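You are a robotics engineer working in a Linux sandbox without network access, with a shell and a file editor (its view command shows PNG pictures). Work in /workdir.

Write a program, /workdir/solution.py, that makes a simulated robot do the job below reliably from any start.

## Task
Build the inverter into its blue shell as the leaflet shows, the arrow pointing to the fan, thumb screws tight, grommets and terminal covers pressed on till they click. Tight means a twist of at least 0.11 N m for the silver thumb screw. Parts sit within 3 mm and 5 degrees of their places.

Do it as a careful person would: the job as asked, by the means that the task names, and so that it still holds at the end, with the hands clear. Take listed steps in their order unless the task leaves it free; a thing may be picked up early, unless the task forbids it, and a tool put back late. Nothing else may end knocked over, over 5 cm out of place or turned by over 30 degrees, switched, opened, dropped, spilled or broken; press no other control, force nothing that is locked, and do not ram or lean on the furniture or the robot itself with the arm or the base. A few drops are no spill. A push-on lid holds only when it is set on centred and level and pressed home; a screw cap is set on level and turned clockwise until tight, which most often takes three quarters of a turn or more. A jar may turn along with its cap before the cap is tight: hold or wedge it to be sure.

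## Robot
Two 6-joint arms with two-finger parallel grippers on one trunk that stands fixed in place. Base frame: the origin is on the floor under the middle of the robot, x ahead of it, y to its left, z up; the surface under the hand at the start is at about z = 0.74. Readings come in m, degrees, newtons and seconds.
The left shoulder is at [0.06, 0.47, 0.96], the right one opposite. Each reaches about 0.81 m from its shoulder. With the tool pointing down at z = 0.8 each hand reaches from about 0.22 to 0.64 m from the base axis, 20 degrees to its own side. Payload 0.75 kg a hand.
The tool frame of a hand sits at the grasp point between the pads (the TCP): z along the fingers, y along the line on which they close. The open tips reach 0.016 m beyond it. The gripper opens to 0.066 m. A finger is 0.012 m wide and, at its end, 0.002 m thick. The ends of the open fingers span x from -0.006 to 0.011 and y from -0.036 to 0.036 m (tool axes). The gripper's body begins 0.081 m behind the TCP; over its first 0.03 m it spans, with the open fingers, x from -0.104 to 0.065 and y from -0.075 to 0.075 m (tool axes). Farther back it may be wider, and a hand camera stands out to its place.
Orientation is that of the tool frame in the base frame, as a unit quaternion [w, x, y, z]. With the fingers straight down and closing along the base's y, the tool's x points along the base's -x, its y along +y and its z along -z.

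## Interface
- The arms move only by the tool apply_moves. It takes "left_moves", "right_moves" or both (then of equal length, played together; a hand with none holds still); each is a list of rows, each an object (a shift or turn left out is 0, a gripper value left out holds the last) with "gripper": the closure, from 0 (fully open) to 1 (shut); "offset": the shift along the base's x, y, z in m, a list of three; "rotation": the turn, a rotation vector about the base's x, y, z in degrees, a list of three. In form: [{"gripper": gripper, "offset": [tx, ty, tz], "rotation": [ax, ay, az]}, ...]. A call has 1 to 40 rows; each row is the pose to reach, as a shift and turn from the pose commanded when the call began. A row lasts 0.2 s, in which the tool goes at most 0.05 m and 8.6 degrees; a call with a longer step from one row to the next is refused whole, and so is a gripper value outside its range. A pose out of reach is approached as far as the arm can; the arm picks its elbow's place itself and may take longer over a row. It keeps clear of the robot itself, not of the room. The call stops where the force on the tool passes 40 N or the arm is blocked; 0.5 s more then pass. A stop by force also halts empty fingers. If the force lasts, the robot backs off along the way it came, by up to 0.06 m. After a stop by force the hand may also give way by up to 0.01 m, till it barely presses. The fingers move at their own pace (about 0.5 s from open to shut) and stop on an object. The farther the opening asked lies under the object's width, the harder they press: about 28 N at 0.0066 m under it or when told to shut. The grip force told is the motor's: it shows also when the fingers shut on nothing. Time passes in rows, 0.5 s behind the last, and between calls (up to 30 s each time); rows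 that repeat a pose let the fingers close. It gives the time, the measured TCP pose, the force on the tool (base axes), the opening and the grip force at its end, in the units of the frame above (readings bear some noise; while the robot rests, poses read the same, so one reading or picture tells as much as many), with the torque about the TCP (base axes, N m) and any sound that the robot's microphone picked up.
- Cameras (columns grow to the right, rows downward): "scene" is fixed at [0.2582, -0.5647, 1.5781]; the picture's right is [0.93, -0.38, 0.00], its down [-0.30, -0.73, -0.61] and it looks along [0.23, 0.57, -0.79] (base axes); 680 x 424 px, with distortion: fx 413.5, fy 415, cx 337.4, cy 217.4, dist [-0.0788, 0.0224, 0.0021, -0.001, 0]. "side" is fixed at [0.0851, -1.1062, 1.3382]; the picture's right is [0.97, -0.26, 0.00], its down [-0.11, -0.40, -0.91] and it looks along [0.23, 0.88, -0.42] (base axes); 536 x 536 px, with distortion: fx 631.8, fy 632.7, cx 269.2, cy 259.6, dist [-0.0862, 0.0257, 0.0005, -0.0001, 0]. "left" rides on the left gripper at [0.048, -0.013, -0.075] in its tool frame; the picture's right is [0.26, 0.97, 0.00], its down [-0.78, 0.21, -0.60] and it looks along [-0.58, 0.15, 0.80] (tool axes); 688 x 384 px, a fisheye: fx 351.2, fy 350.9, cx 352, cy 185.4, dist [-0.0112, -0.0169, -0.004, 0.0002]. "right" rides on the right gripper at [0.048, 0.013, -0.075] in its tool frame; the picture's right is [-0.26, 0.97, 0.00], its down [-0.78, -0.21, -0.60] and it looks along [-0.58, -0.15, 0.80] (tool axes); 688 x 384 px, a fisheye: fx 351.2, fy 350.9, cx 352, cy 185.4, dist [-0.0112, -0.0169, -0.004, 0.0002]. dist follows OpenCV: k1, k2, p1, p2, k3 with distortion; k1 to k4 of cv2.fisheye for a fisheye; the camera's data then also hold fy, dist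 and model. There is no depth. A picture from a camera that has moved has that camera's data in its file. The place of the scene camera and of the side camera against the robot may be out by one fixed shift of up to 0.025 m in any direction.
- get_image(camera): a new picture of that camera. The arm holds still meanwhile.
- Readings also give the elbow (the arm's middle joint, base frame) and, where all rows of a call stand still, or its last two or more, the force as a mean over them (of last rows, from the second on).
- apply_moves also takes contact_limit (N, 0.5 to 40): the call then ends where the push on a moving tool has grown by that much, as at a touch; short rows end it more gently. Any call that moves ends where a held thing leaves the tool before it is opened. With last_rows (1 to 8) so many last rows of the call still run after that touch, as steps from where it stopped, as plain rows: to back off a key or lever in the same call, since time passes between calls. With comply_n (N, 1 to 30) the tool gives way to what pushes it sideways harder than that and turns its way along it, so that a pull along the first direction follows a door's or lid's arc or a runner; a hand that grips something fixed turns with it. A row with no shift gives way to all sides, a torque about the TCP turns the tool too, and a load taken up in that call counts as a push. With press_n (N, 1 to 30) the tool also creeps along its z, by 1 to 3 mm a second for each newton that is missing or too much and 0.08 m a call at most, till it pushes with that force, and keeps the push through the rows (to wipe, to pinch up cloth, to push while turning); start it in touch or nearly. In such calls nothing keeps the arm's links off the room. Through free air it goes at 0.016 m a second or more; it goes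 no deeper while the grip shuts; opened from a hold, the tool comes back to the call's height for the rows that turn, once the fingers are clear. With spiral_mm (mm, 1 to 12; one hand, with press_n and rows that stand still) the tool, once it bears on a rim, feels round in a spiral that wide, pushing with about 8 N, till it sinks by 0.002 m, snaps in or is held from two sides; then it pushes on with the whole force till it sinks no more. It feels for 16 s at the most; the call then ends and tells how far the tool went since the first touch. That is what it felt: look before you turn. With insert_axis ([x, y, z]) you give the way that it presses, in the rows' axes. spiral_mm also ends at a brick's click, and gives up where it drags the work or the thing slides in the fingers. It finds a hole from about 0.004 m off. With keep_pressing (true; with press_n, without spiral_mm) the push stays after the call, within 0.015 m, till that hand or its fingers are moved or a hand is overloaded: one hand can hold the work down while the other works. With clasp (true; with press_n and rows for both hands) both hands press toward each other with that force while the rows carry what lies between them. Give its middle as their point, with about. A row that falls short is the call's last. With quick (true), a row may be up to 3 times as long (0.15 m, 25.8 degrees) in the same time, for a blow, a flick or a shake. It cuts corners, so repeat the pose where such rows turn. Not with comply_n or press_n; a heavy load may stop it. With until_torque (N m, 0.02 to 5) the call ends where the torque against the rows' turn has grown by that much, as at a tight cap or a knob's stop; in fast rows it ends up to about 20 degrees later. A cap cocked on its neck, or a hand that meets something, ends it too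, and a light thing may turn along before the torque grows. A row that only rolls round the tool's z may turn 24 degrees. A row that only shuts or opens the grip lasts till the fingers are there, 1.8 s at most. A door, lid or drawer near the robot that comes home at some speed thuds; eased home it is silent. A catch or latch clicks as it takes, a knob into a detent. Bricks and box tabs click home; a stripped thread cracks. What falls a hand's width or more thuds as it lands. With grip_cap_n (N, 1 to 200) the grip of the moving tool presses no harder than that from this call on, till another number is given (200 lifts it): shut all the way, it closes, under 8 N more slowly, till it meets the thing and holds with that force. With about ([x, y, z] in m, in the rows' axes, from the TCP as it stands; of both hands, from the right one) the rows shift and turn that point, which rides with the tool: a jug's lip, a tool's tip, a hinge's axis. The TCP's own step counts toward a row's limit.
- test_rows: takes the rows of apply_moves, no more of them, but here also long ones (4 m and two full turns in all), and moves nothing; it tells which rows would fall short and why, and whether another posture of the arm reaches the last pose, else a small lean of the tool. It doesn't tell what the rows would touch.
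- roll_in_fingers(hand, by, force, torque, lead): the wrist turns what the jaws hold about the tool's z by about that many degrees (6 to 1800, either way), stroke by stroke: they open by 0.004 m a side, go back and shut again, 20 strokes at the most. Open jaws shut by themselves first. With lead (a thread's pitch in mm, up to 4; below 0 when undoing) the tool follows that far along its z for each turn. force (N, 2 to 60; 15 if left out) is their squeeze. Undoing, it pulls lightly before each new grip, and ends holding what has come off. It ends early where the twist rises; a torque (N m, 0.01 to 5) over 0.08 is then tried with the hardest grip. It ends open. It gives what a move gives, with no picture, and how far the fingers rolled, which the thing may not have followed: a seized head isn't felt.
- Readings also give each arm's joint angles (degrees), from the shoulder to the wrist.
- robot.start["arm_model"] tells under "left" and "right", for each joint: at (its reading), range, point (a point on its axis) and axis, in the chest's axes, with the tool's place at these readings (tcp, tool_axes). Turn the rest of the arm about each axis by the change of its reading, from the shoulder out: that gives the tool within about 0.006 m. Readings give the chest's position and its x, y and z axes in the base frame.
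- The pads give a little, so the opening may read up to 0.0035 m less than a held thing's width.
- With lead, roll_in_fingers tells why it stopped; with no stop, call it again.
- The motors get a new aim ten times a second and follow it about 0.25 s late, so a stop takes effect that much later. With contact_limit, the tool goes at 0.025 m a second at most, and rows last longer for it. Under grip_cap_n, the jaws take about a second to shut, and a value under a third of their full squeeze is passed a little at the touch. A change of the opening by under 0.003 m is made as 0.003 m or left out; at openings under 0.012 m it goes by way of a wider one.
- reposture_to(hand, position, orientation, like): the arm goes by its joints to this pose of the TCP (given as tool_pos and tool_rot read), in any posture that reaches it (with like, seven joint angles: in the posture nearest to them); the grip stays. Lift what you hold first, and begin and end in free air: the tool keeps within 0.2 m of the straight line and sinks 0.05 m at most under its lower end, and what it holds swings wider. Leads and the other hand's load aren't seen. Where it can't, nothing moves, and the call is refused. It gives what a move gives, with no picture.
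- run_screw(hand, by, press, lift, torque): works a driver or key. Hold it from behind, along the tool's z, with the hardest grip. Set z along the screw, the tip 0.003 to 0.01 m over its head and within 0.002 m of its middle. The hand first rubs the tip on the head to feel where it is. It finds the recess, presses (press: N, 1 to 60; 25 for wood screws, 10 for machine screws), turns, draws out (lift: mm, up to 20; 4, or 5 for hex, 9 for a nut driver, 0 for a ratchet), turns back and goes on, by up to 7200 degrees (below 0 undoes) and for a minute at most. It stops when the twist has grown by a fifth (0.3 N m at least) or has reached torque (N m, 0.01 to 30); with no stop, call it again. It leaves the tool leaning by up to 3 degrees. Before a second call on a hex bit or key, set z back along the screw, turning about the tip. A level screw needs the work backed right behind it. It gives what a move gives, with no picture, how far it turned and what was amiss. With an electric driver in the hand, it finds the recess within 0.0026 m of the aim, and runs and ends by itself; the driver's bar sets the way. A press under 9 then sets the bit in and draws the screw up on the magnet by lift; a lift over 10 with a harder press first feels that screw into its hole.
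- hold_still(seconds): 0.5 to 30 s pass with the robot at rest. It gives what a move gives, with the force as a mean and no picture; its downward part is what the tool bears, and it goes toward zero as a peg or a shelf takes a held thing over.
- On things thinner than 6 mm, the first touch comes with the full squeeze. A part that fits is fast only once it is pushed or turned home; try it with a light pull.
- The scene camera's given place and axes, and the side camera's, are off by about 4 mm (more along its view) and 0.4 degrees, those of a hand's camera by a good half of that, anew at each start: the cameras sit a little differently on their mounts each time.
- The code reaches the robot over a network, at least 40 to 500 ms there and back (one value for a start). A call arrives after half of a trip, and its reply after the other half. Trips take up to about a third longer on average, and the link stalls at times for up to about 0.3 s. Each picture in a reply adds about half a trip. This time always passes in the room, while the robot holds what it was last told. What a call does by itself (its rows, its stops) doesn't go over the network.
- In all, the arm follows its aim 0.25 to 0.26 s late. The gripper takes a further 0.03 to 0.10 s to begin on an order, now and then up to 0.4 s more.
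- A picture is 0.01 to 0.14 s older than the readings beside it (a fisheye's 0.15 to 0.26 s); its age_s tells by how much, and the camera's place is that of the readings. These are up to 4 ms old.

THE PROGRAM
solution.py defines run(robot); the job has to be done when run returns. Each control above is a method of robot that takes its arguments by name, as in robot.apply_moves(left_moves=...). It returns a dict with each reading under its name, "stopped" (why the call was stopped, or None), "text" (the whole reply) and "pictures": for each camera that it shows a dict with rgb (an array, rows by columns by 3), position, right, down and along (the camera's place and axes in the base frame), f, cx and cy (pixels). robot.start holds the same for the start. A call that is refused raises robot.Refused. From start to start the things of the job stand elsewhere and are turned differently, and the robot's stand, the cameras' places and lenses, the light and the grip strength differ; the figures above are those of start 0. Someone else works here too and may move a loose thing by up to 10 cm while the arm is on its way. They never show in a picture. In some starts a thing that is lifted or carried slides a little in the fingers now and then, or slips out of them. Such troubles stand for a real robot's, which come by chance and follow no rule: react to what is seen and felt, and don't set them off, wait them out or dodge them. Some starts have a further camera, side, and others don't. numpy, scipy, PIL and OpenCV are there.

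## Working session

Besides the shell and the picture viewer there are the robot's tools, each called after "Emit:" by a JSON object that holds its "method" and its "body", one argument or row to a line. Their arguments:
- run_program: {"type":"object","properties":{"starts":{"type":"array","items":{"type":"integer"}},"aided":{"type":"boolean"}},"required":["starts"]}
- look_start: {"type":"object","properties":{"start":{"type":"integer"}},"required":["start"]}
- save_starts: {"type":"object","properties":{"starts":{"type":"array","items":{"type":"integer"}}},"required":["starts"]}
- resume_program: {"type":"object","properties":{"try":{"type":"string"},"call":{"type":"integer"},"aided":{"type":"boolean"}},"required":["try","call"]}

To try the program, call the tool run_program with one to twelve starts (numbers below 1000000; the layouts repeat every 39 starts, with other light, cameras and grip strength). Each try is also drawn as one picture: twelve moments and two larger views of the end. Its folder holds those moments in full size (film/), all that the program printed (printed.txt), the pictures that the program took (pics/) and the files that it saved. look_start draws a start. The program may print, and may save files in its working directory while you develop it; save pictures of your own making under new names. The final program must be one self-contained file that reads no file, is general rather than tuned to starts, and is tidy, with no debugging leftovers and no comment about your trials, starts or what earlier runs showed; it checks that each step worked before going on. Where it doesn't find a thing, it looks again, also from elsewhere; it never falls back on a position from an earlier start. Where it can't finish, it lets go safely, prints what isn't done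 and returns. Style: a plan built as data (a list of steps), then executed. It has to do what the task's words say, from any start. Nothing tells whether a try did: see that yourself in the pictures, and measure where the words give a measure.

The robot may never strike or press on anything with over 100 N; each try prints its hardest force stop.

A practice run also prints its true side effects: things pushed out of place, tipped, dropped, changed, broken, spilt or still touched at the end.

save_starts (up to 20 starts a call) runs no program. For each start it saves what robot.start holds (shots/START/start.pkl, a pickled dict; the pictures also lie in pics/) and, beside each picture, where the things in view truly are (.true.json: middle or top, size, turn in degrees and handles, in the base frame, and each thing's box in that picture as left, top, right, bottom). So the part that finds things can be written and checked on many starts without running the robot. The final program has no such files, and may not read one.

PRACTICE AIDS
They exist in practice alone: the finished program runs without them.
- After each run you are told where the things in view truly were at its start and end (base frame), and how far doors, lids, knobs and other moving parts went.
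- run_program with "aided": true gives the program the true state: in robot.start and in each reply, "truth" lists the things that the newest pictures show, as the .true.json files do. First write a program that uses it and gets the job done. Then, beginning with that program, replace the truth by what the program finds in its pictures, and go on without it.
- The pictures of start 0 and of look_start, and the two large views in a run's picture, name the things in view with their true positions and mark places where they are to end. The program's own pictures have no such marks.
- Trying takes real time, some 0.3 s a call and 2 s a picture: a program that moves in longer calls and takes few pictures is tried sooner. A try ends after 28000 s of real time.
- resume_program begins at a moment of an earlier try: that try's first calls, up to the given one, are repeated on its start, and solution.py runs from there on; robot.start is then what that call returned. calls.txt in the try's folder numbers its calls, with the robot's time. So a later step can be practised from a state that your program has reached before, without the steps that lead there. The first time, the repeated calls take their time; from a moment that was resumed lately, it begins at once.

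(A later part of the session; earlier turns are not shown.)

```bash
cd /workdir && cat src/h_arm.py src/g_world.py
```

```text
# ---------------------------------------------------------------- driving an arm

STIFFNESS = np.array([2.4, 4.6, 4.0, 0.7, 2.3, 0.15])  # N m for each degree
JUMP = np.array([0.18, 0.2, 0.3, 0.25, 0.45, 0.35])  # degrees by which each joint slips as it breaks free
CHANCE = np.random.default_rng(0)


class Arm:
    """One arm. `q` is where its joints are read, `aim` where they were told to go, `tool` where the fingers truly are."""

    def __init__(self, robot, side, belief):
        self.robot, self.side, self.chain = robot, side, Chain(side)
        self.joints = Joints(belief, self.chain, np.delete(robot.start[side + "_joint angles"], 2))
        self.tool = Frame(belief, self.joints, np.eye(4), doubt(0.8, 0.3))
        self.clicked = self.busy = False
        self.read(robot.start)
        mount = inv(self.chain.forward(self.q)) @ View(robot.start["pictures"][side]).T
        self.camera = Frame(belief, self.tool, mount, doubt([2.5, 2.5, 4.0], 0.25))
        self.aim, self.aim_known = self.q.copy(), False
        self.bias, self.drag = np.zeros(6), np.zeros(6)
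        self.load = self.leg = self.partner = self.view = None
        self.greys, self.spoilt, self.clockwise = [], [], self.chain.sense * np.eye(6)[5]

    @property
    def q(self):
        return self.joints.q

    def read(self, reply):
        self.reply = reply
        self.clicked |= any(line.startswith("heard") and ("snap" in line or "click" in line) for line in reply["text"].splitlines())
        self.gap = reply[self.side + "_finger_gap"] / MM
        self.force, self.moment = (np.array(reply[self.side + key]) for key in ("_contact_force", "_moment"))
        w, x, y, z = reply[self.side + "_tool_rot"]
        self.note(pose(reply[self.side + "_tool_pos"], Rotation.from_quat([x, y, z, w]).as_matrix()),
                  np.delete(reply[self.side + "_joint angles"], 2))

    def note(self, T, q):
        """Take in the tool's pose as read. What the offsets leave unexplained fades as the posture changes."""
        for _ in range(2):
            J = self.chain.jacobian(q) / np.array([1e-4] * 3 + [1e-3] * 3)[:, None]
            now = self.chain.forward(q)
            miss = np.r_[(T - now)[:3, 3] / 1e-4, now[:3, :3] @ twist(inv(now) @ T)[3:] / 1e-3]
            q = q + np.linalg.solve(J.T @ J + np.eye(6) / 0.1 ** 2, J.T @ miss)
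        moved = norm((q - self.q) * (1, 1, 1, 0.5, 0.5, 0.3))
        kept = np.exp(-moved / 40)
        self.tool.T = untwist(kept * twist(self.tool.T))
        self.tool.loosen((1 - kept ** 2) * doubt(0.9, 0.35) + min(1.0, moved) * doubt(0.12, 0.05), kept)
        self.joints.q = q

    def joints_for_all(self, poses):
        """The readings at which the fingers truly have each of these poses; NaN where they cannot."""
        return self.chain.inverse(poses @ inv(self.tool.T)) - self.joints.offset

    def joints_for(self, T):
        q = self.joints_for_all(T)
        return None if np.isnan(q[0]) else q

    def reach(self, T):
        q = self.joints_for(T)
        if q is None:
            raise Trouble("a place is out of the %s arm's reach" % self.side)
        return q

    def pose_at(self, q):
        return self.chain.forward(q + self.joints.offset) @ self.tool.T

    # ---- moving

    def lead(self, q, strain):
        """The aim that holds joints at q against weight, with a share of each one's friction (-1 to 1) taken up."""
        sag, friction = lag(self.chain, q)
        return q - sag - self.bias + (friction + self.drag) * strain

    def aims_for(self, path):
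        """The aims that take the joints along a path, and leave them at its end with no strain."""
        aims, q, strain = [], self.q, np.zeros(6)
        for goal in path:
            strain, q = np.clip(strain + (goal - q) / 0.1, -1, 1), goal
            aims.append(self.lead(goal, strain))
        return aims + [aims[-1], self.lead(q, 0)]

    def rows_for(self, aims):
        first, rows = self.chain.forward(self.aim), []
        for T in map(self.chain.forward, aims):
            rows.append({"offset": (T - first)[:3, 3].tolist(), "rotation": np.degrees(twist(T @ inv(first))[3:]).tolist()})
        return rows

    def play(self, aims, gap=None, **options):
        """Send joint aims as rows, splitting those that are too long."""
        steps = []
        for a, b in zip([self.aim] + list(aims), aims):
            metres, degrees = gap_between(self.chain.forward(a), self.chain.forward(b))
            rolling = self.aim_known and not (a - b)[:5].any()
            rows = abs(a - b)[5] / 22.0 if rolling else max(metres / 0.046, degrees / 8.0, abs(a - b)[5] / 12.0)
            steps += list(np.linspace(a, b, 2 + int(rows))[1:])
        while steps:
            now, steps = steps[:40], steps[40:]
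            rows = self.rows_for(now)
            if gap is not None:
                rows = [dict(row, gripper=float(np.clip(1 - gap / FINGER_TRAVEL, 0, 1))) for row in rows]
            self.read(self.robot.apply_moves(**{self.side + "_moves": rows}, **options))
            self.aim = np.array(now[-1])
            hitch = self.reply["stopped"] or "hand out of reach" in self.reply["text"] and "kept back by the robot's own limits"
            if hitch:
                for arm in (self, self.partner):
                    arm.read(self.reply)
                    arm.lose_aim()
                if self.load and "left the tool" in hitch:
                    self.drop()
                raise Stopped("the %s hand was %s" % (self.side, hitch))

    def lose_aim(self):
        """The robot has set the aim by itself; it can only be guessed until the next absolute order."""
        self.aim, self.aim_known = self.lead(self.q, 0), False

    def regain_aim(self):
        if not self.aim_known:
            self.swing_to(self.q)

    def relax(self):
        """Stay here, and press on nothing."""
        self.play([self.lead(self.q, 0)] * 2)

    def unload(self):
        self.load, self.busy, self.bias, self.drag = None, False, np.zeros(6), np.zeros(6)

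    def drop(self):
        """Give the load up for lost."""
        self.load.lose()
        self.unload()
        self.grip(self.leg.grasp.opening)

    @property
    def touches(self):
        """Whether something bears the hand up. Of the force's parts, only the vertical one is told well enough."""
        return self.force[2] > 7

    def steer(self, path, gap=None, free=True):
        """Take the joints along a path. In free air, what they fall short by is allowed for from then on."""
        start = self.q
        self.play(self.aims_for(path), gap)
        miss, late = self.q - path[-1], path[-1] - ([start] + list(path))[len(path) // 2]
        if free and np.abs(miss).max() > 4:
            self.aim_known, self.bias = False, np.zeros(6)
            raise Stopped("the %s hand has not got where it was sent" % self.side)
        if free and not self.touches:
            sure = (np.abs(late) > 0.3) & (late * (path[-1] - start) > 0)
            self.bias += np.where(sure, np.where(np.abs(miss) > 0.4, 0.8, 0.35) * miss, 0)

    def line(self, goal, pace=0.025):
        """Joints along the straight line to a pose, slowing towards its end."""
        start = self.tool.pose
        metres, degrees = gap_between(start, goal)
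        whole = left = max(metres, degrees * 4 * MM, 0.1 * MM)
        path = []
        while left > 0:
            left = max(0.0, left - np.clip(0.45 * left, 0.8 * MM, pace))
            path.append(self.reach(blend(start, goal, 1 - left / whole)))
        return path

    def glide(self, goal, gap=None, pace=0.025, free=True):
        self.steer(self.line(goal, pace), gap, free)

    def draw_back(self, distance):
        self.glide(self.tool.pose @ shift(z=-distance), pace=0.012, free=False)

    def leverage(self, spot):
        """The twist of a frame on the tool for each degree of each joint, and the degrees that take it a metre along its z.

        One joint alone keeps it truest. A second one joins in only where the first would lead it too far aside.
        """
        J = adjoint(inv(self.tool.T @ spot)) @ self.joints.slope()[:, self.joints.slot]
        way = np.eye(6)[max((0, 1, 2, 4), key=lambda j: abs(unit(J[:3, j])[2]))]
        if abs(unit(J[:3] @ way)[2]) < 0.8:
            pairs = (J[:3] * np.isin(range(6), pair) for pair in itertools.combinations(range(5), 2))
            way = max((np.linalg.solve(A.T @ A + MM ** 2 * np.eye(6), A[2]) for A in pairs), key=J[2].dot)
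        return J, way / (J[2] @ way)

    def nudge(self, step):
        """Move joints by a little, and learn from how far they got."""
        goal, way = self.q + step, np.sign(step)
        count = int(np.clip(np.abs(step).max() / 0.25, 1, 5))
        self.play([self.lead(q, way) for q in np.linspace(self.q, goal, count + 1)[1:]] + [self.lead(goal, way), self.lead(goal, 0)])
        miss = np.clip(self.q - goal, -1, 1) * np.abs(way) * (not self.touches)
        self.bias += 0.35 * miss
        self.drag = np.clip(self.drag - 0.25 * miss * way, -0.15, 0.8)

    def settle(self, goal, spot, slack, short=0.0, tries=10):
        """Bring a frame on the tool to `short` above its goal, on the arc by which `advance` goes there.

        `slack` is the miss that will do, in mm and degrees. Joints slip by jumps, so this takes some tries.
        Returns the miss that is left, in units of the slack.
        """
        scale = np.r_[np.array(slack[:3]) * MM, np.radians(slack[3:])]
        for k in range(tries + 1):
            J, way = self.leverage(spot)
            slide = np.eye(6) - np.outer(J @ way * (1, 1, 0, 1, 1, 1), np.eye(6)[2]) * (short > 0)
            miss = (slide @ twist(inv(self.tool.pose @ spot) @ goal) + (0, 0, short, 0, 0, 0)) / scale
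            if np.abs(miss).max() < 1 + 0.1 * k or k == tries or self.touches:
                return np.abs(miss).max()
            J = slide @ J / scale[:, None]
            moving = CHANCE.random((3000, 6)) < 0.5
            A = J * moving[:, None]
            steps = np.linalg.solve(A.transpose(0, 2, 1) @ A + 0.3 * np.eye(6), (miss @ A)[..., None])[..., 0]
            steps += moving * CHANCE.normal(size=steps.shape) * JUMP * CHANCE.random((len(steps), 1))
            steps[np.abs(steps) < 0.7 * JUMP] = 0
            cost = ((miss - steps @ J.T) ** 2).sum(axis=1) + (steps != 0) @ (0.2 * JUMP * np.linalg.norm(J, axis=0)) ** 2
            self.nudge(steps[np.argmin(cost + 0.3 * (steps ** 2).sum(axis=1) + 1e3 * ~steps.any(axis=1))])

    def advance(self, spot, distance):
        """Move a frame on the tool a little way down its z."""
        self.play(self.aims_for(np.linspace(self.q, self.q - self.leverage(spot)[1] * distance, 4)[1:]))

    def swing_to(self, q):
        """Go to joints through free air by an absolute order, after which the aim is known."""
        aim = self.lead(q, np.clip((q - self.q) / 0.5, -1, 1))
        T = self.chain.forward(aim)
        x, y, z, w = Rotation.from_matrix(T[:3, :3]).as_quat()
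        self.read(self.robot.reposture_to(hand=self.side, position=T[:3, 3].tolist(), orientation=[w, x, y, z],
                                          like=np.insert(aim, 2, 0).tolist()))
        self.aim, self.aim_known = aim, True

    def grip(self, gap, **options):
        """Open or shut the fingers to a gap in mm."""
        self.play([self.aim] * 2, gap, **options)

    def yielding(self, force, point):
        """By how many degrees the aims must lead the joints for a force (base axes) at a point of the tool (tool axes)."""
        J = np.degrees(self.chain.jacobian(self.q + self.joints.offset))
        return J.T @ np.r_[force, np.cross(self.tool.pose[:3, :3] @ point, force)] / STIFFNESS

    def tremor(self, spot, reach, rows):
        """Changes of the aims that shake a frame on the tool by `reach`, and end in a rest.

        Only the pitch is stiff enough to keep a part sliding; meanwhile the rolls sweep it sideways.
        """
        lever, beats = np.linalg.norm(self.leverage(spot)[0][:3], axis=0), 2 * np.pi * (np.arange(rows) + 0.5)
        waves = np.c_[np.zeros((rows, 3)), np.sin(beats / rows) * (min(reach / lever[3], 1.5) + 0.3),
                      np.sign(np.sin(beats / 4)) * (reach / lever[4] + 0.5), np.sin(beats / 8)]
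        return np.pad(waves, ((1, 2), (0, 0)))

    def rub(self, goal, spot, force, reach):
        """Press a frame on the tool down its z and rub it about, so that it slips in where it has caught."""
        q, down = self.reach(goal), -(goal @ spot)[:3, 2]
        strain = np.clip((self.reach(pose(0.01 * down) @ goal) - q) / 0.4, -1, 1) * (1, 1, 1, 0, 0, 0)
        self.play(self.lead(q, strain) + self.yielding(force * down, spot[:3, 3]) + self.tremor(spot, reach, 16))

    # ---- seeing

    def take(self, picture):
        """A picture of this hand's camera, placed as well as is known, with the fingers masked."""
        view = self.view = View(picture, self.greys)
        view.arm, view.reply, view.q, view.fingers = self, self.reply, self.q, fingers(round(self.gap * 2) / 2)
        view.frame, view.T = self.camera, self.camera.pose
        width, height = view.size
        rays = view.rays(np.stack(np.meshgrid(np.arange(1, width, 3), np.arange(1, height, 3)), -1))
        own = self.camera.T
        hidden = (view.fingers.cast(own[:3, 3], rays @ own[:3, :3].T)[1] >= 0) | (rays[:, 2] < 0.5)
        hidden = cv2.resize(hidden.reshape((height + 1) // 3, -1).astype(np.uint8), (width, height), interpolation=cv2.INTER_NEAREST)
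        view.clear = 1 - cv2.dilate(hidden, np.ones((5, 5), np.uint8))
        return view

    def picture(self):
        return self.robot.get_image(camera=self.side)["pictures"][self.side]

    def sight_fingers(self, picture):
        """Find how the camera sits on the hand from the open fingers in its picture. Tells whether they were seen."""
        view = View(picture)
        view.frame = self.camera
        return measure(view, self.tool, fingers(round(self.gap * 2) / 2), floor=doubt(0.1, 0.1), least=0.3)[1]


# ---------------------------------------------------------------- what is known of where things are

class Belief:
    """The joint covariance of the errors of all frames (an extended Kalman filter)."""

    def __init__(self):
        self.frames, self.P = [], np.zeros((0, 0))

    def learn(self, slope, before, change, after):
        """Take in that a twist with this slope and the covariance `before` was found to be `change`, within `after`."""
        gain = self.P @ slope.T @ np.linalg.inv(before)
        self.P = self.P - gain @ (before - after) @ gain.T
        self.P = (self.P + self.P.T) / 2
        for frame, step in zip(self.frames, (gain @ change).reshape(-1, 6)):
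            frame.correct(step)


class Frame:
    """An uncertain pose `T` in a parent frame, or in the base frame. Its error is a twist in its own axes."""

    def __init__(self, belief, parent, T, spread):
        self.belief, self.parent, self.T = belief, parent, T
        self.slot = slice(len(belief.P), len(belief.P) + 6)
        belief.frames.append(self)
        belief.P = block_diag(belief.P, spread)

    @property
    def pose(self):
        return self.parent.pose @ self.T if self.parent else self.T

    def slope(self, against=None):
        """How the errors of all frames show in this one's pose, or in its pose against another frame."""
        H = adjoint(inv(self.T)) @ self.parent.slope() if self.parent else np.zeros((6, len(self.belief.P)))
        H[:, self.slot] += np.eye(6)
        return H - adjoint(inv(self.pose) @ against.pose) @ against.slope() if against else H

    def spread(self, against=None):
        H = self.slope(against)
        return H @ self.belief.P @ H.T

    def correct(self, step):
        self.T = self.T @ untwist(step)

    def loosen(self, spread, kept=1.0):
        """Let the frame have moved by `spread`, keeping only a share of its earlier error."""
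        P = self.belief.P
        P[self.slot] *= kept
        P[:, self.slot] *= kept
        P[self.slot, self.slot] += spread

    def put(self, parent, T, spread):
        self.parent, self.T = parent, T
        self.loosen(spread, 0.0)

    def attach(self, parent):
        """From now on ride with another frame."""
        A = np.eye(len(self.belief.P))
        A[self.slot] = self.slope(parent)
        self.belief.P = A @ self.belief.P @ A.T
        self.T = inv(parent.pose) @ self.pose if parent else self.pose
        self.parent = parent


class Joints(Frame):
    """The tool's pose by the joints' readings `q`, each of which is off by an unknown `offset`."""

    def __init__(self, belief, chain, q):
        super().__init__(belief, None, None, np.diag(np.array([1.0, 0.5, 0.7, 2.5, 1.2, 2.5]) ** 2))
        self.chain, self.q, self.offset = chain, q, np.zeros(6)

    @property
    def pose(self):
        return self.chain.forward(self.q + self.offset)

    def slope(self, against=None):
        H = np.zeros((6, len(self.belief.P)))
        H[:, self.slot] = adjoint(pose(R=self.pose[:3, :3].T)) @ self.chain.jacobian(self.q + self.offset)
        return H

    def correct(self, step):
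        self.offset = self.offset + step


class Thing(Frame):
    """`rest` tells how a thing lies while it is loose, `seat` where in the case it has been built in; `haunts` are places where it was."""

    def __init__(self, belief, kind):
        super().__init__(belief, None, shift(z=-1), doubt(0, 0))
        self.kind, self.shape, self.name = kind, kind.shape, kind.name
        self.rest = self.seat = None
        self.haunts, self.facing = [], np.zeros(3)
        self.watched = True

    @property
    def lost(self):
        return self.rest is None and self.parent is None

    @property
    def middle(self):
        return apply(self.pose, self.shape.middle)

    def leeway(self, mm, degrees):
        """A covariance in the thing's own axes from spreads along and about the base's axes."""
        spread = carried(pose(R=self.pose[:3, :3].T), doubt(mm, degrees))
        if self.kind.small:
            spread[5], spread[:, 5] = 0, 0
        return spread

    def play(self):
        """How far a touch may have shifted the thing."""
        if self.parent:
            return doubt([0.5, 0.5, 1.5], [2, 2, 0]) if self.kind.small else doubt([1.5, 1.5, 0.7], [1.2, 0.7, 1])
        return self.leeway([6, 6, self.rest.rise / 2], [self.rest.lean / 2, self.rest.lean / 2, 10 if self.kind.small else 3])

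    def lie(self, T, rest, mm, degrees):
        """Take the thing to rest about here, give or take a shift on the bench and a turn about the vertical."""
        self.parent, self.T, self.rest = None, T, rest
        self.loosen(self.leeway([mm, mm, rest.rise], [rest.lean, rest.lean, degrees]), 0.0)

    def lose(self):
        self.haunts, self.facing, self.rest, self.seat = self.haunts + [self.middle], self.pose[:3, 0], None, None
        self.put(None, shift(z=-1), doubt(0, 0))

    def respin(self, S):
        """Turn the thing's frame by a turn under which it looks the same."""
        P, A = self.belief.P, adjoint(inv(S))
        P[self.slot] = A @ P[self.slot]
        P[:, self.slot] = P[:, self.slot] @ A.T
        self.T = self.T @ S


def measure(view, frame, shape, hidden_by=(), least=0.4, floor=doubt(0.15, 0.12), jolt=None):
    """Fit a shape where its frame is believed to be, and learn from the fit if that is a good one.

    `jolt` is a covariance by which the frame may have moved unnoticed. Returns the fit, and whether it was believed.
    """
    view.T = view.frame.pose
    guess, slope = frame.pose, frame.slope(view.frame)
    spread = slope @ frame.belief.P @ slope.T + floor
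    points, depth = shape.corners[::max(1, len(shape.corners) // 24)], 0
    if isinstance(shape, Face):  # a rim's size is not seen well enough to tell how far away it is
        ray = np.r_[unit(apply(inv(guess), view.T[:3, 3]) - shape.middle), 0, 0, 0]
        depth = np.outer(ray, ray) * 0.005 ** 2
        spread = spread + depth

    def fit_within(spread):
        sway = np.sqrt([np.trace(carried(shift(*-p), spread - depth)[:3, :3]) for p in points])
        pixels = np.median(sway * view.f[0] / np.linalg.norm(apply(guess, points) - view.T[:3, 3], axis=1))
        return fit_shape(view, shape, guess, spread, [r for r in (40, 28, 20, 14, 10) if r < 2.5 * pixels] + [6, 4, 2, 2], hidden_by)

    def surprise(fit):
        change = twist(inv(guess) @ fit.T)
        return change @ np.linalg.solve(spread, change)

    fit = fit_within(spread)
    if jolt is not None and (fit.cover < 0.85 or surprise(fit) > 14):
        other = fit_within(spread + jolt)
        if other.cover > max(least, fit.cover + (-0.03 if surprise(fit) > 14 else 0.08)) and other.seen > 0.7 * fit.seen:
            frame.loosen(jolt)
            fit, spread = other, spread + jolt
    believed = fit.cover >= least and fit.seen >= 12 and surprise(fit) < 30
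    if believed:
        frame.belief.learn(slope, spread, twist(inv(guess) @ fit.T), fit.spread)
        view.T = view.frame.pose
    return fit, believed
```

```bash
cd /workdir && cat src/e_parts.py
```

```text
# ---------------------------------------------------------------- the hand (tool frame, mm)

FINGER_TRAVEL = 66.0


def finger(side, gap, drawn=True):
    corners = [(9, 0, 16), (-0.9, 0, 16), (9, 1.8, 16), (-0.9, 1.8, 16),
               (20, 4.9, -40), (-19.7, 4.9, -40), (21.6, 21, -40), (-5, 21, -40)]
    return Solid([(x, side * (gap / 2 + y), z) for x, y, z in corners], "black", crease=179, drawn=drawn)


def knuckle(side, gap):
    y = side * (gap / 2 + np.array([6.0, 25.0]))
    root = [(x, side * (gap / 2 + b), z) for x, b, z in
            [(20, 4.9, -38), (-19.5, 4.7, -38), (21.6, 20.6, -38), (-5, 21, -38),
             (23, 6, -55), (-26, 6, -55), (23, 27, -55), (-8, 27, -55),
             (24, 7, -81), (-26, 8, -81), (24, 33, -81), (-8, 33, -81)]]
    return [Solid(root, "black", drawn=False),
            lathe((23, 0, -54), [(y[0], 8.5), (y[1], 9.8)], "black", axis=1, sides=12, drawn=False)]


@cache
def fingers(gap):
    """The two fingers at an opening in mm."""
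    return Shape([finger(1, gap), finger(-1, gap)] + knuckle(1, gap) + knuckle(-1, gap), 1.0)


HAND_BODY = Shape([box((-35, 35), (-80, 80), (-115, -76), "black"), box((25, 70), (-30, 30), (-105, -65), "black"),
                   box((-110, -30), (-30, 30), (-145, -88), "black"), box((-48, 48), (-45, 45), (-245, -115), "black")], 5.0)
HAND_BULK = np.array([(-0.11, 0, -0.116, 1), (0.05, 0, -0.085, 1), (0, 0.06, -0.095, 1), (0, -0.06, -0.095, 1), (0, 0, -0.22, 1)]).T
DECK = Shape([box((-100, 189), (-700, 700), (768, 830), "black")]
             + [lathe((60, y, 0), [(830, 110), (905, 110), (1000, 70)], "black", sides=8) for y in (470, -470)], 10.0)


# ---------------------------------------------------------------- the parts (own frames, mm)

CORNERS = list(itertools.product((1, -1), repeat=2))


def lower_shell():
    """Origin under the middle; the arrow lies on the flange at -y and points to -x."""
    solids = [box((-118, 118), (-46, 46), (0, 2), "blue"), box((-48.1, 8.3), (-68.1, -51.8), (8.5, 8.6), "yellow")]
    for a in (1, -1):
        solids += [box((-118, 118), (a * 43, a * 46), (0, 29.6), "blue"), box((-95, 95), (a * 46, a * 72), (0, 8.5), "blue"),
                   box((-85, 85), (a * 36.2, a * 43), (0, 4.9), "blue"), box((a * 85, a * 87.7), (-43, 43), (0, 10.1), "blue")]
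    for a, b in CORNERS:
        solids += [lathe((a * 101, b * 37.5, 0), [(2, 4.27), (58.8, 4.27)], "any", sides=12),
                   lathe((a * 101, b * 37.5, 0), [(58.8, 4.27), (59, 4.27)], "brass", sides=12),
                   lathe((a * 101, b * 37.5, 0), [(59, 2.0), (59.1, 2.0)], "any", sides=12),
                   lathe((a * 70, b * 61, 0), [(8.5, 4.0), (8.6, 4.0)], "any", sides=12),
                   box((a * 115.5, a * 118), (b * 39.9, b * 43), (0, 29.6), "blue"),
                   box((a * 107.7, a * 110.3), (b * 39.9, b * 43), (0, 29.6), "blue")]
    return Shape(solids, 2.0)


def upper_shell():
    solids = [box((-118, 118), (-46, 46), (28.9, 30.9), "blue")]
    solids += [box((-118, 118), (a * 43, a * 46), (0, 28.9), "blue") for a in (1, -1)]
    solids += [box((-73, 73), (y - 0.8, y + 0.8), (30.9, 42), "blue") for y in (-20, -12, -4, 4, 12, 20)]
    solids += [lathe((a * 101, b * 37.5, 0), [(30.9, 2.6), (31, 2.6)], "any", sides=12) for a, b in CORNERS]
    return Shape(solids, 2.0)


def fan_end():
    """Origin in the middle of the plate's lower edge; +y is inward, the red terminal at +x."""
    solids = [box((-42.5, 42.5), (-1, 1), (0, 55), "black"), box((-19.4, 19.4), (1, 14.4), (5, 42.3), "black"),
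              lathe((0, 0, 22), [(-2.2, 18), (-1, 18)], "any", axis=1, sides=12, drawn=False)]
    for x, paint in ((27.1, "red"), (-27.1, "black")):
        solids += [lathe((x, 0, 42), [(-1, 7.1), (-22.5, 6.8), (-24, 5.3)], paint, axis=1, sides=16, crease=60),
                   lathe((x, 0, 42), [(1, 4.3), (8.8, 4.3)], "brass", axis=1, sides=8, crease=60)]
    return Shape(solids, 1.5)


def outlet_end():
    """Origin in the middle of the plate's lower edge; +y is inward."""
    return Shape([box((-42.5, 42.5), (-1, 1), (0, 55), "black"), box((-33.1, 20.1), (-5.5, -1), (2.7, 49.1), "black"),
                  box((-30.8, -9.4), (1, 18.6), (5.3, 45.9), "black"), box((-3.7, 17.6), (1, 18.6), (5.3, 45.9), "black"),
                  box((22.6, 30), (-4.4, -1), (28.5, 45.4), "red"), box((22.1, 30.5), (1, 5.9), (28.5, 45.4), "black")], 1.5)


def circuit_board():
    """Origin on the bench under the middle; the heat sink is at -x, +y."""
    solids = [box((-84, 84), (-41.1, 41.1), (1.5, 3.1), "green"), box((-54.9, 10.9), (18.85, 40.8), (27.3, 47.5), "white"),
              box((-54.9, 10.9), (18.85, 22), (3.1, 27.3), "white", drawn=False),
              box((-44.4, -0.7), (-10.3, 4), (47.1, 47.4), "yellow"), box((-44.1, -1), (-10.3, 4), (3.1, 47.1), "black", drawn=False),
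              box((-44.4, -44.1), (-10.3, 4), (7, 47.4), "yellow"), box((-1, -0.7), (-10.3, 4), (7, 47.4), "yellow"),
              box((-35.4, -9.7), (-17.3, 12), (10, 39.4), "any", drawn=False), box((16, 74), (-41, -36), (3.1, 22), "any", drawn=False),
              lathe((74.5, -15.7, 21.9), [(-7.4, 14.2), (-3.4, 18.2), (3.4, 18.2), (7.4, 14.2)], "copper", axis=0, sides=14, crease=90),
              box((55.7, 78.9), (5, 13.8), (3.1, 23.4), "red")]
    for x, y, radius, top in ((4, -31.1, 7, 38.3), (-66.3, -17.5, 5.7, 29.5), (-66.3, -0.2, 5.7, 29.5)):
        solids += [lathe((x, y, 0), [(3.1, radius + 0.6), (top - 0.1, radius + 0.6)], "black", sides=12, drawn=False),
                   lathe((x, y, 0), [(top - 0.1, radius), (top, radius)], "white", sides=12)]
    return Shape(solids, 2.0)


def liner():
    return Shape([box((-83.5, 83.5), (-34, 34), (0, 1), "pale")]
                 + [box((-83.5, 83.5), (a * 33.2, a * 34), (1, 4), "pale") for a in (1, -1)], 2.0)


def pad():
    return Shape([box((-30, 30), (-10, 10), (-1.5, 1.5), "pink")], 1.5)


def grommet():
    """Origin in the middle of the head, the peg along -z. So it is with the screw and the covers."""
    return Shape([lathe((0, 0, 0), [(-4.3, 7.5), (4.3, 7.5)], "black"), lathe((0, 0, 0), [(-12.7, 3.6), (-4.3, 3.6)], "black", sides=12),
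                  lathe((0, 0, 0), [(4.3, 3.05), (4.5, 3.05)], "brass", sides=16)], 1.0)


def screw():
    return Shape([lathe((0, 0, 0), [(-4.5, 7.4), (4.5, 7.4)], "silver"), lathe((0, 0, 0), [(-7.5, 3.5), (-4.5, 3.5)], "silver", sides=12),
                  lathe((0, 0, 0), [(-17.5, 1.5), (-7.5, 1.5)], "silver", sides=12)], 0.7)


def cover(paint):
    return Shape([lathe((0, 0, 0), [(-9.5, 9.4), (9.5, 9.4)], paint)], 1.0)


# ---------------------------------------------------------------- what else is on the bench

def strip():
    """The wooden strip along x, with four small holes and four large ones."""
    return Shape([box((-136, 136), (-13, 13), (0, 14), "wood")]
                 + [lathe((x, 0, 0), [(14, r), (14.1, r)], "any", sides=12) for x, r in STRIP_HOLES], 3.0)


STRIP_HOLES = [(x, 4.5 if x > 0 else 2.5) for x in range(-119, 120, 34)]


def rack():
    """The rack in which the two ends stand, along x, at y = 37.5 and -37.5."""
    return Shape([box((-48, 48), (-67, 67), (0, 3), "wood")]
                 + [box((a * 40.5, a * 46), (b * 32.5, b * 42.5), (3, 16), "wood") for a, b in CORNERS], 3.0)


def stand():
    """The stand of the liner (at y = -35) and the pad (at y = 50)."""
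    return Shape([box((-50, 50), (-70, 70), (0, 3), "wood"), box((-44, 44), (-55, -15), (3, 15), "wood", drawn=False)]
                 + [box((a * 12, a * 20), (44, 56), (3, 16), "wood") for a in (1, -1)], 3.0)


def leaflet():
    """The room that the leaflet takes up. Origin in the middle of its foot; it leans back towards +x."""
    return Shape([Solid([(x, y, z) for x, z in ((-10, 0), (140, 270), (200, 0)) for y in (-232, 232)], "any")], 8.0)


# ---------------------------------------------------------------- how things may rest and be held

Rest = namedtuple("Rest", "T lying turns rise lean")  # turns: yaws worth trying; rise, lean: doubt in mm, degrees
Grasp = namedtuple("Grasp", "T width opening cost")  # T: the tool's pose on the part; width (0: unknown), opening in mm
PINCH = np.array([4, 0, 16]) * MM  # the middle of the fingertips' ends, in the tool frame
TILTS = (0, 15, -15, 30, -30)


@dataclass(eq=False)
class Kind:
    """A sort of thing. It is put down in its first rest; a match counts from the score `sure`, a fit from the cover `least`.

    It looks the same from `sides` sides about its z, and with `faces` = 2 also upside down.
    `marks` (some places, their half width, their paint) tell one end from the other where the outline does not.
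    `face` is all that can be trusted of a shiny thing seen end on, whose sides mirror what is round it.
    `fallen` are further rests, into which it gets only by a fall.
    """
    name: str
    shape: Shape
    rests: list
    sure: float
    grasps: list = ()
    count: int = 1
    sides: int = 1
    faces: int = 1
    marks: tuple = None
    pokes: list = ()
    least: float = 0.4
    face: Face = None
    fallen: tuple = ()

    @property
    def small(self):
        return self.shape.radius < 0.02

    @property
    def rise(self):
        """How far it is lifted straight up before it may go another way."""
        return 0.014 if self.small else 0.028

    @cached_property
    def rough_grasps(self):
        """Grasps across a round thing that lies on its side, in any direction. They are only good for putting it elsewhere."""
        grasps = []
        for angle, aside in itertools.product(range(0, 360, 15), (0, 3, -3)):
            closing, across = turn(Z, angle)[:3, :2].T
            centre = 0 if abs(closing[1]) < 0.75 else -self.shape.middle[2] / MM
            grasps += pinches(centre * Y + aside * across, (closing,), 0, 5, (0, 25, -25, 42, -42, 55, -55),
                              self.shape.radius * 1.7 / MM + abs(centre) + 2, abs(aside) / 6, True)
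        return [g._replace(T=turn(X, -90) @ g.T) for g in grasps]

    def alike(self, T, lying=False):
        """The poses in which it looks as it does in T. A round thing that lies is held by its level diameter only."""
        return np.vstack([spins(T @ turn(X, 180 * k), 2 if lying and self.small else self.sides) for k in range(self.faces)])


def resting(tip, height, turns, rise=0.3, lean=0.15):
    return Rest(shift(z=height * MM) @ turn(X, tip), 30 < tip < 150, turns, rise, lean)


def pinches(point, closings, width, depth, tilts=TILTS, spare=12, cost=0.0, shallow=False):
    """Grasps of a spot `width` mm across, at tilts about the closing line, the fingertips `depth` mm past the spot.

    With `shallow`, no corner of a tilted fingertip goes deeper than that.
    """
    grasps = []
    for y, tilt in itertools.product(closings, tilts):
        past = (depth - 5 * abs(np.sin(np.radians(tilt)))) / np.cos(np.radians(tilt)) if shallow else depth
        T = pose(np.array(point) * MM, np.c_[np.cross(y, -Z), y, -Z]) @ turn(Y, tilt) @ pose(past * MM * Z - PINCH)
        grasps.append(Grasp(T, width, min(width + spare, FINGER_TRAVEL), cost))
    return grasps


def pokes(top, tilts):
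    """Poses in which the shut fingertips bear on the middle of a round part's end, `top` mm up its z."""
    ways = [turn(X, 180) @ turn(axis, tilt) for tilt in tilts for axis in (X, Y) if (axis is Y or 0 < tilt <= 60)]
    return [Grasp(shift(z=top * MM) @ R @ pose(np.sign(R[2, :3].round(3)) * (5, 1.8, 0) * MM - PINCH), 0, 0, 0) for R in ways]


def plate_pinches(y, width, height):
    return pinches((0, y, height), (Y, -Y), width, 0, (0, 10, -10, 20, -20, 30, -30, 40, -40), 14)


def wall_pinches(x, y, cost):
    return pinches((x, y, 29.6), (Y, -Y), 3, 17, cost=cost)


TWIRL = Grasp(turn(X, 180) @ shift(-0.0013, 0, -0.0108), 14.8, 28, 0)  # a thumb screw from above, on the axis of the wrist
LOWER = Kind("lower shell", lower_shell(), [resting(0, 0, 44)], 0.35,
             wall_pinches(0, 44.5, 0) + wall_pinches(0, -44.5, 0) + wall_pinches(-27, -44.5, 0.3) + wall_pinches(36, 44.5, 0.5),
             marks=([(-20, -60, 8.6)], 14, "yellow"))
UPPER = Kind("upper shell", upper_shell(), [resting(0, 0, 44)], 0.35, pinches((0, 0, 42), (Y,), 41.6, 8, spare=14), sides=2)
BOARD = Kind("circuit board", circuit_board(), [resting(0, 0, 36)], 0.1, pinches((-22.5, -3.2, 47.4), (X, -X), 43.7, 17), least=0.25)
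LINER = Kind("liner", liner(), [resting(0, 0, 36, 6, 0.5), resting(0, 16, 36, 6, 0.5)], 0.4,
             [g for x in (0, -30, 30) for tilt in (0, 15, -15)
              for g in pinches((x, 33.6, 4), (Y, -Y), 0.8, 3.5, (tilt,), 11, abs(x) / 60 + abs(tilt) / 10, True)], sides=2)
PAD = Kind("thermal pad", pad(),
           [resting(0, 1.5, 24, 3, 6), resting(0, 17.5, 24, 2, 3), resting(45, 11, 24, 3, 12), resting(80, 13, 24, 3, 12)], 0.25,
           pinches((0, 0, 1.5), (Y,), 20, 3.4, shallow=True)
           + pinches((0, 0, 0), (X,), 60, 1.2, TILTS + (45, -45), cost=1.0, shallow=True)
           + pinches((0, 0, 0), (X,), 60, 2, (60, -60, 75, -75, 90, -90), cost=2.0), sides=2, faces=2)
FAN = Kind("fan end", fan_end(), [resting(0, 3, 24, 1, 2)], 0.35, plate_pinches(6.1, 16.6, 30), least=0.3)
OUTLET = Kind("outlet end", outlet_end(), [resting(0, 3, 24, 1, 2)], 0.3, plate_pinches(6.55, 24.1, 32), least=0.3)
GROMMET = Kind("grommet", grommet(), [resting(0, 12.7, 1, 2.5, 1), resting(80, 7.5, 16, 1.5, 15)], 0.3,
               pinches((0, 0, 0), (X,), 15, 3, TILTS + (45, -45, 60, -60, 80, -80, 110, -110, 135, -135), 10), count=4, sides=24,
               pokes=pokes(4.3, (0, 20, -20, 35, -35)), fallen=(resting(180, 4.3, 1),))
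SCREW = Kind("thumb screw", screw(), [resting(90, 7.4, 24, 0.3, 1), resting(0, 21, 1, 0.7, 4), resting(90, 21.4, 24, 0.5, 5)], 0.42,
             pinches((0, 0, 0), (X,), 14.8, 3, (20, 35, -35, 45, -45, 55, -55, 70, -70, 90, -90, 110, -110, 125, -125, 140, -140), 10)
             + pinches((0, 0, 0), (X,), 14.8, 3, (0,), 10, cost=0.8),
             count=4, sides=24, least=0.3, face=Face(7.15, 4.5))
RED_COVER, BLACK_COVER = (Kind(paint + " cover", cover(paint), [resting(0, 9.5, 1), resting(90, 9.4, 12)], 0.4,
                               pinches((0, 0, 1), (X,), 18.8, 3, (0, 20, -20, 35, -35, 45, -45, 50, -50, 55, -55, 80, -80)), sides=24,
                               pokes=pokes(9.5, (20, -20, 40, -40, 60, -60)), face=Face(9.3, 9.5))
                          for paint in ("red", "black"))
STRIP = Kind("strip", strip(), [resting(0, 0, 72)], 0.3, marks=([(x, 0, 14) for x, _ in STRIP_HOLES[:4]], 5, "wood"))
RACK = Kind("rack", rack(), [resting(0, 0, 36)], 0.1)
STAND = Kind("stand", stand(), [resting(0, 0, 36)], 0.1)
```

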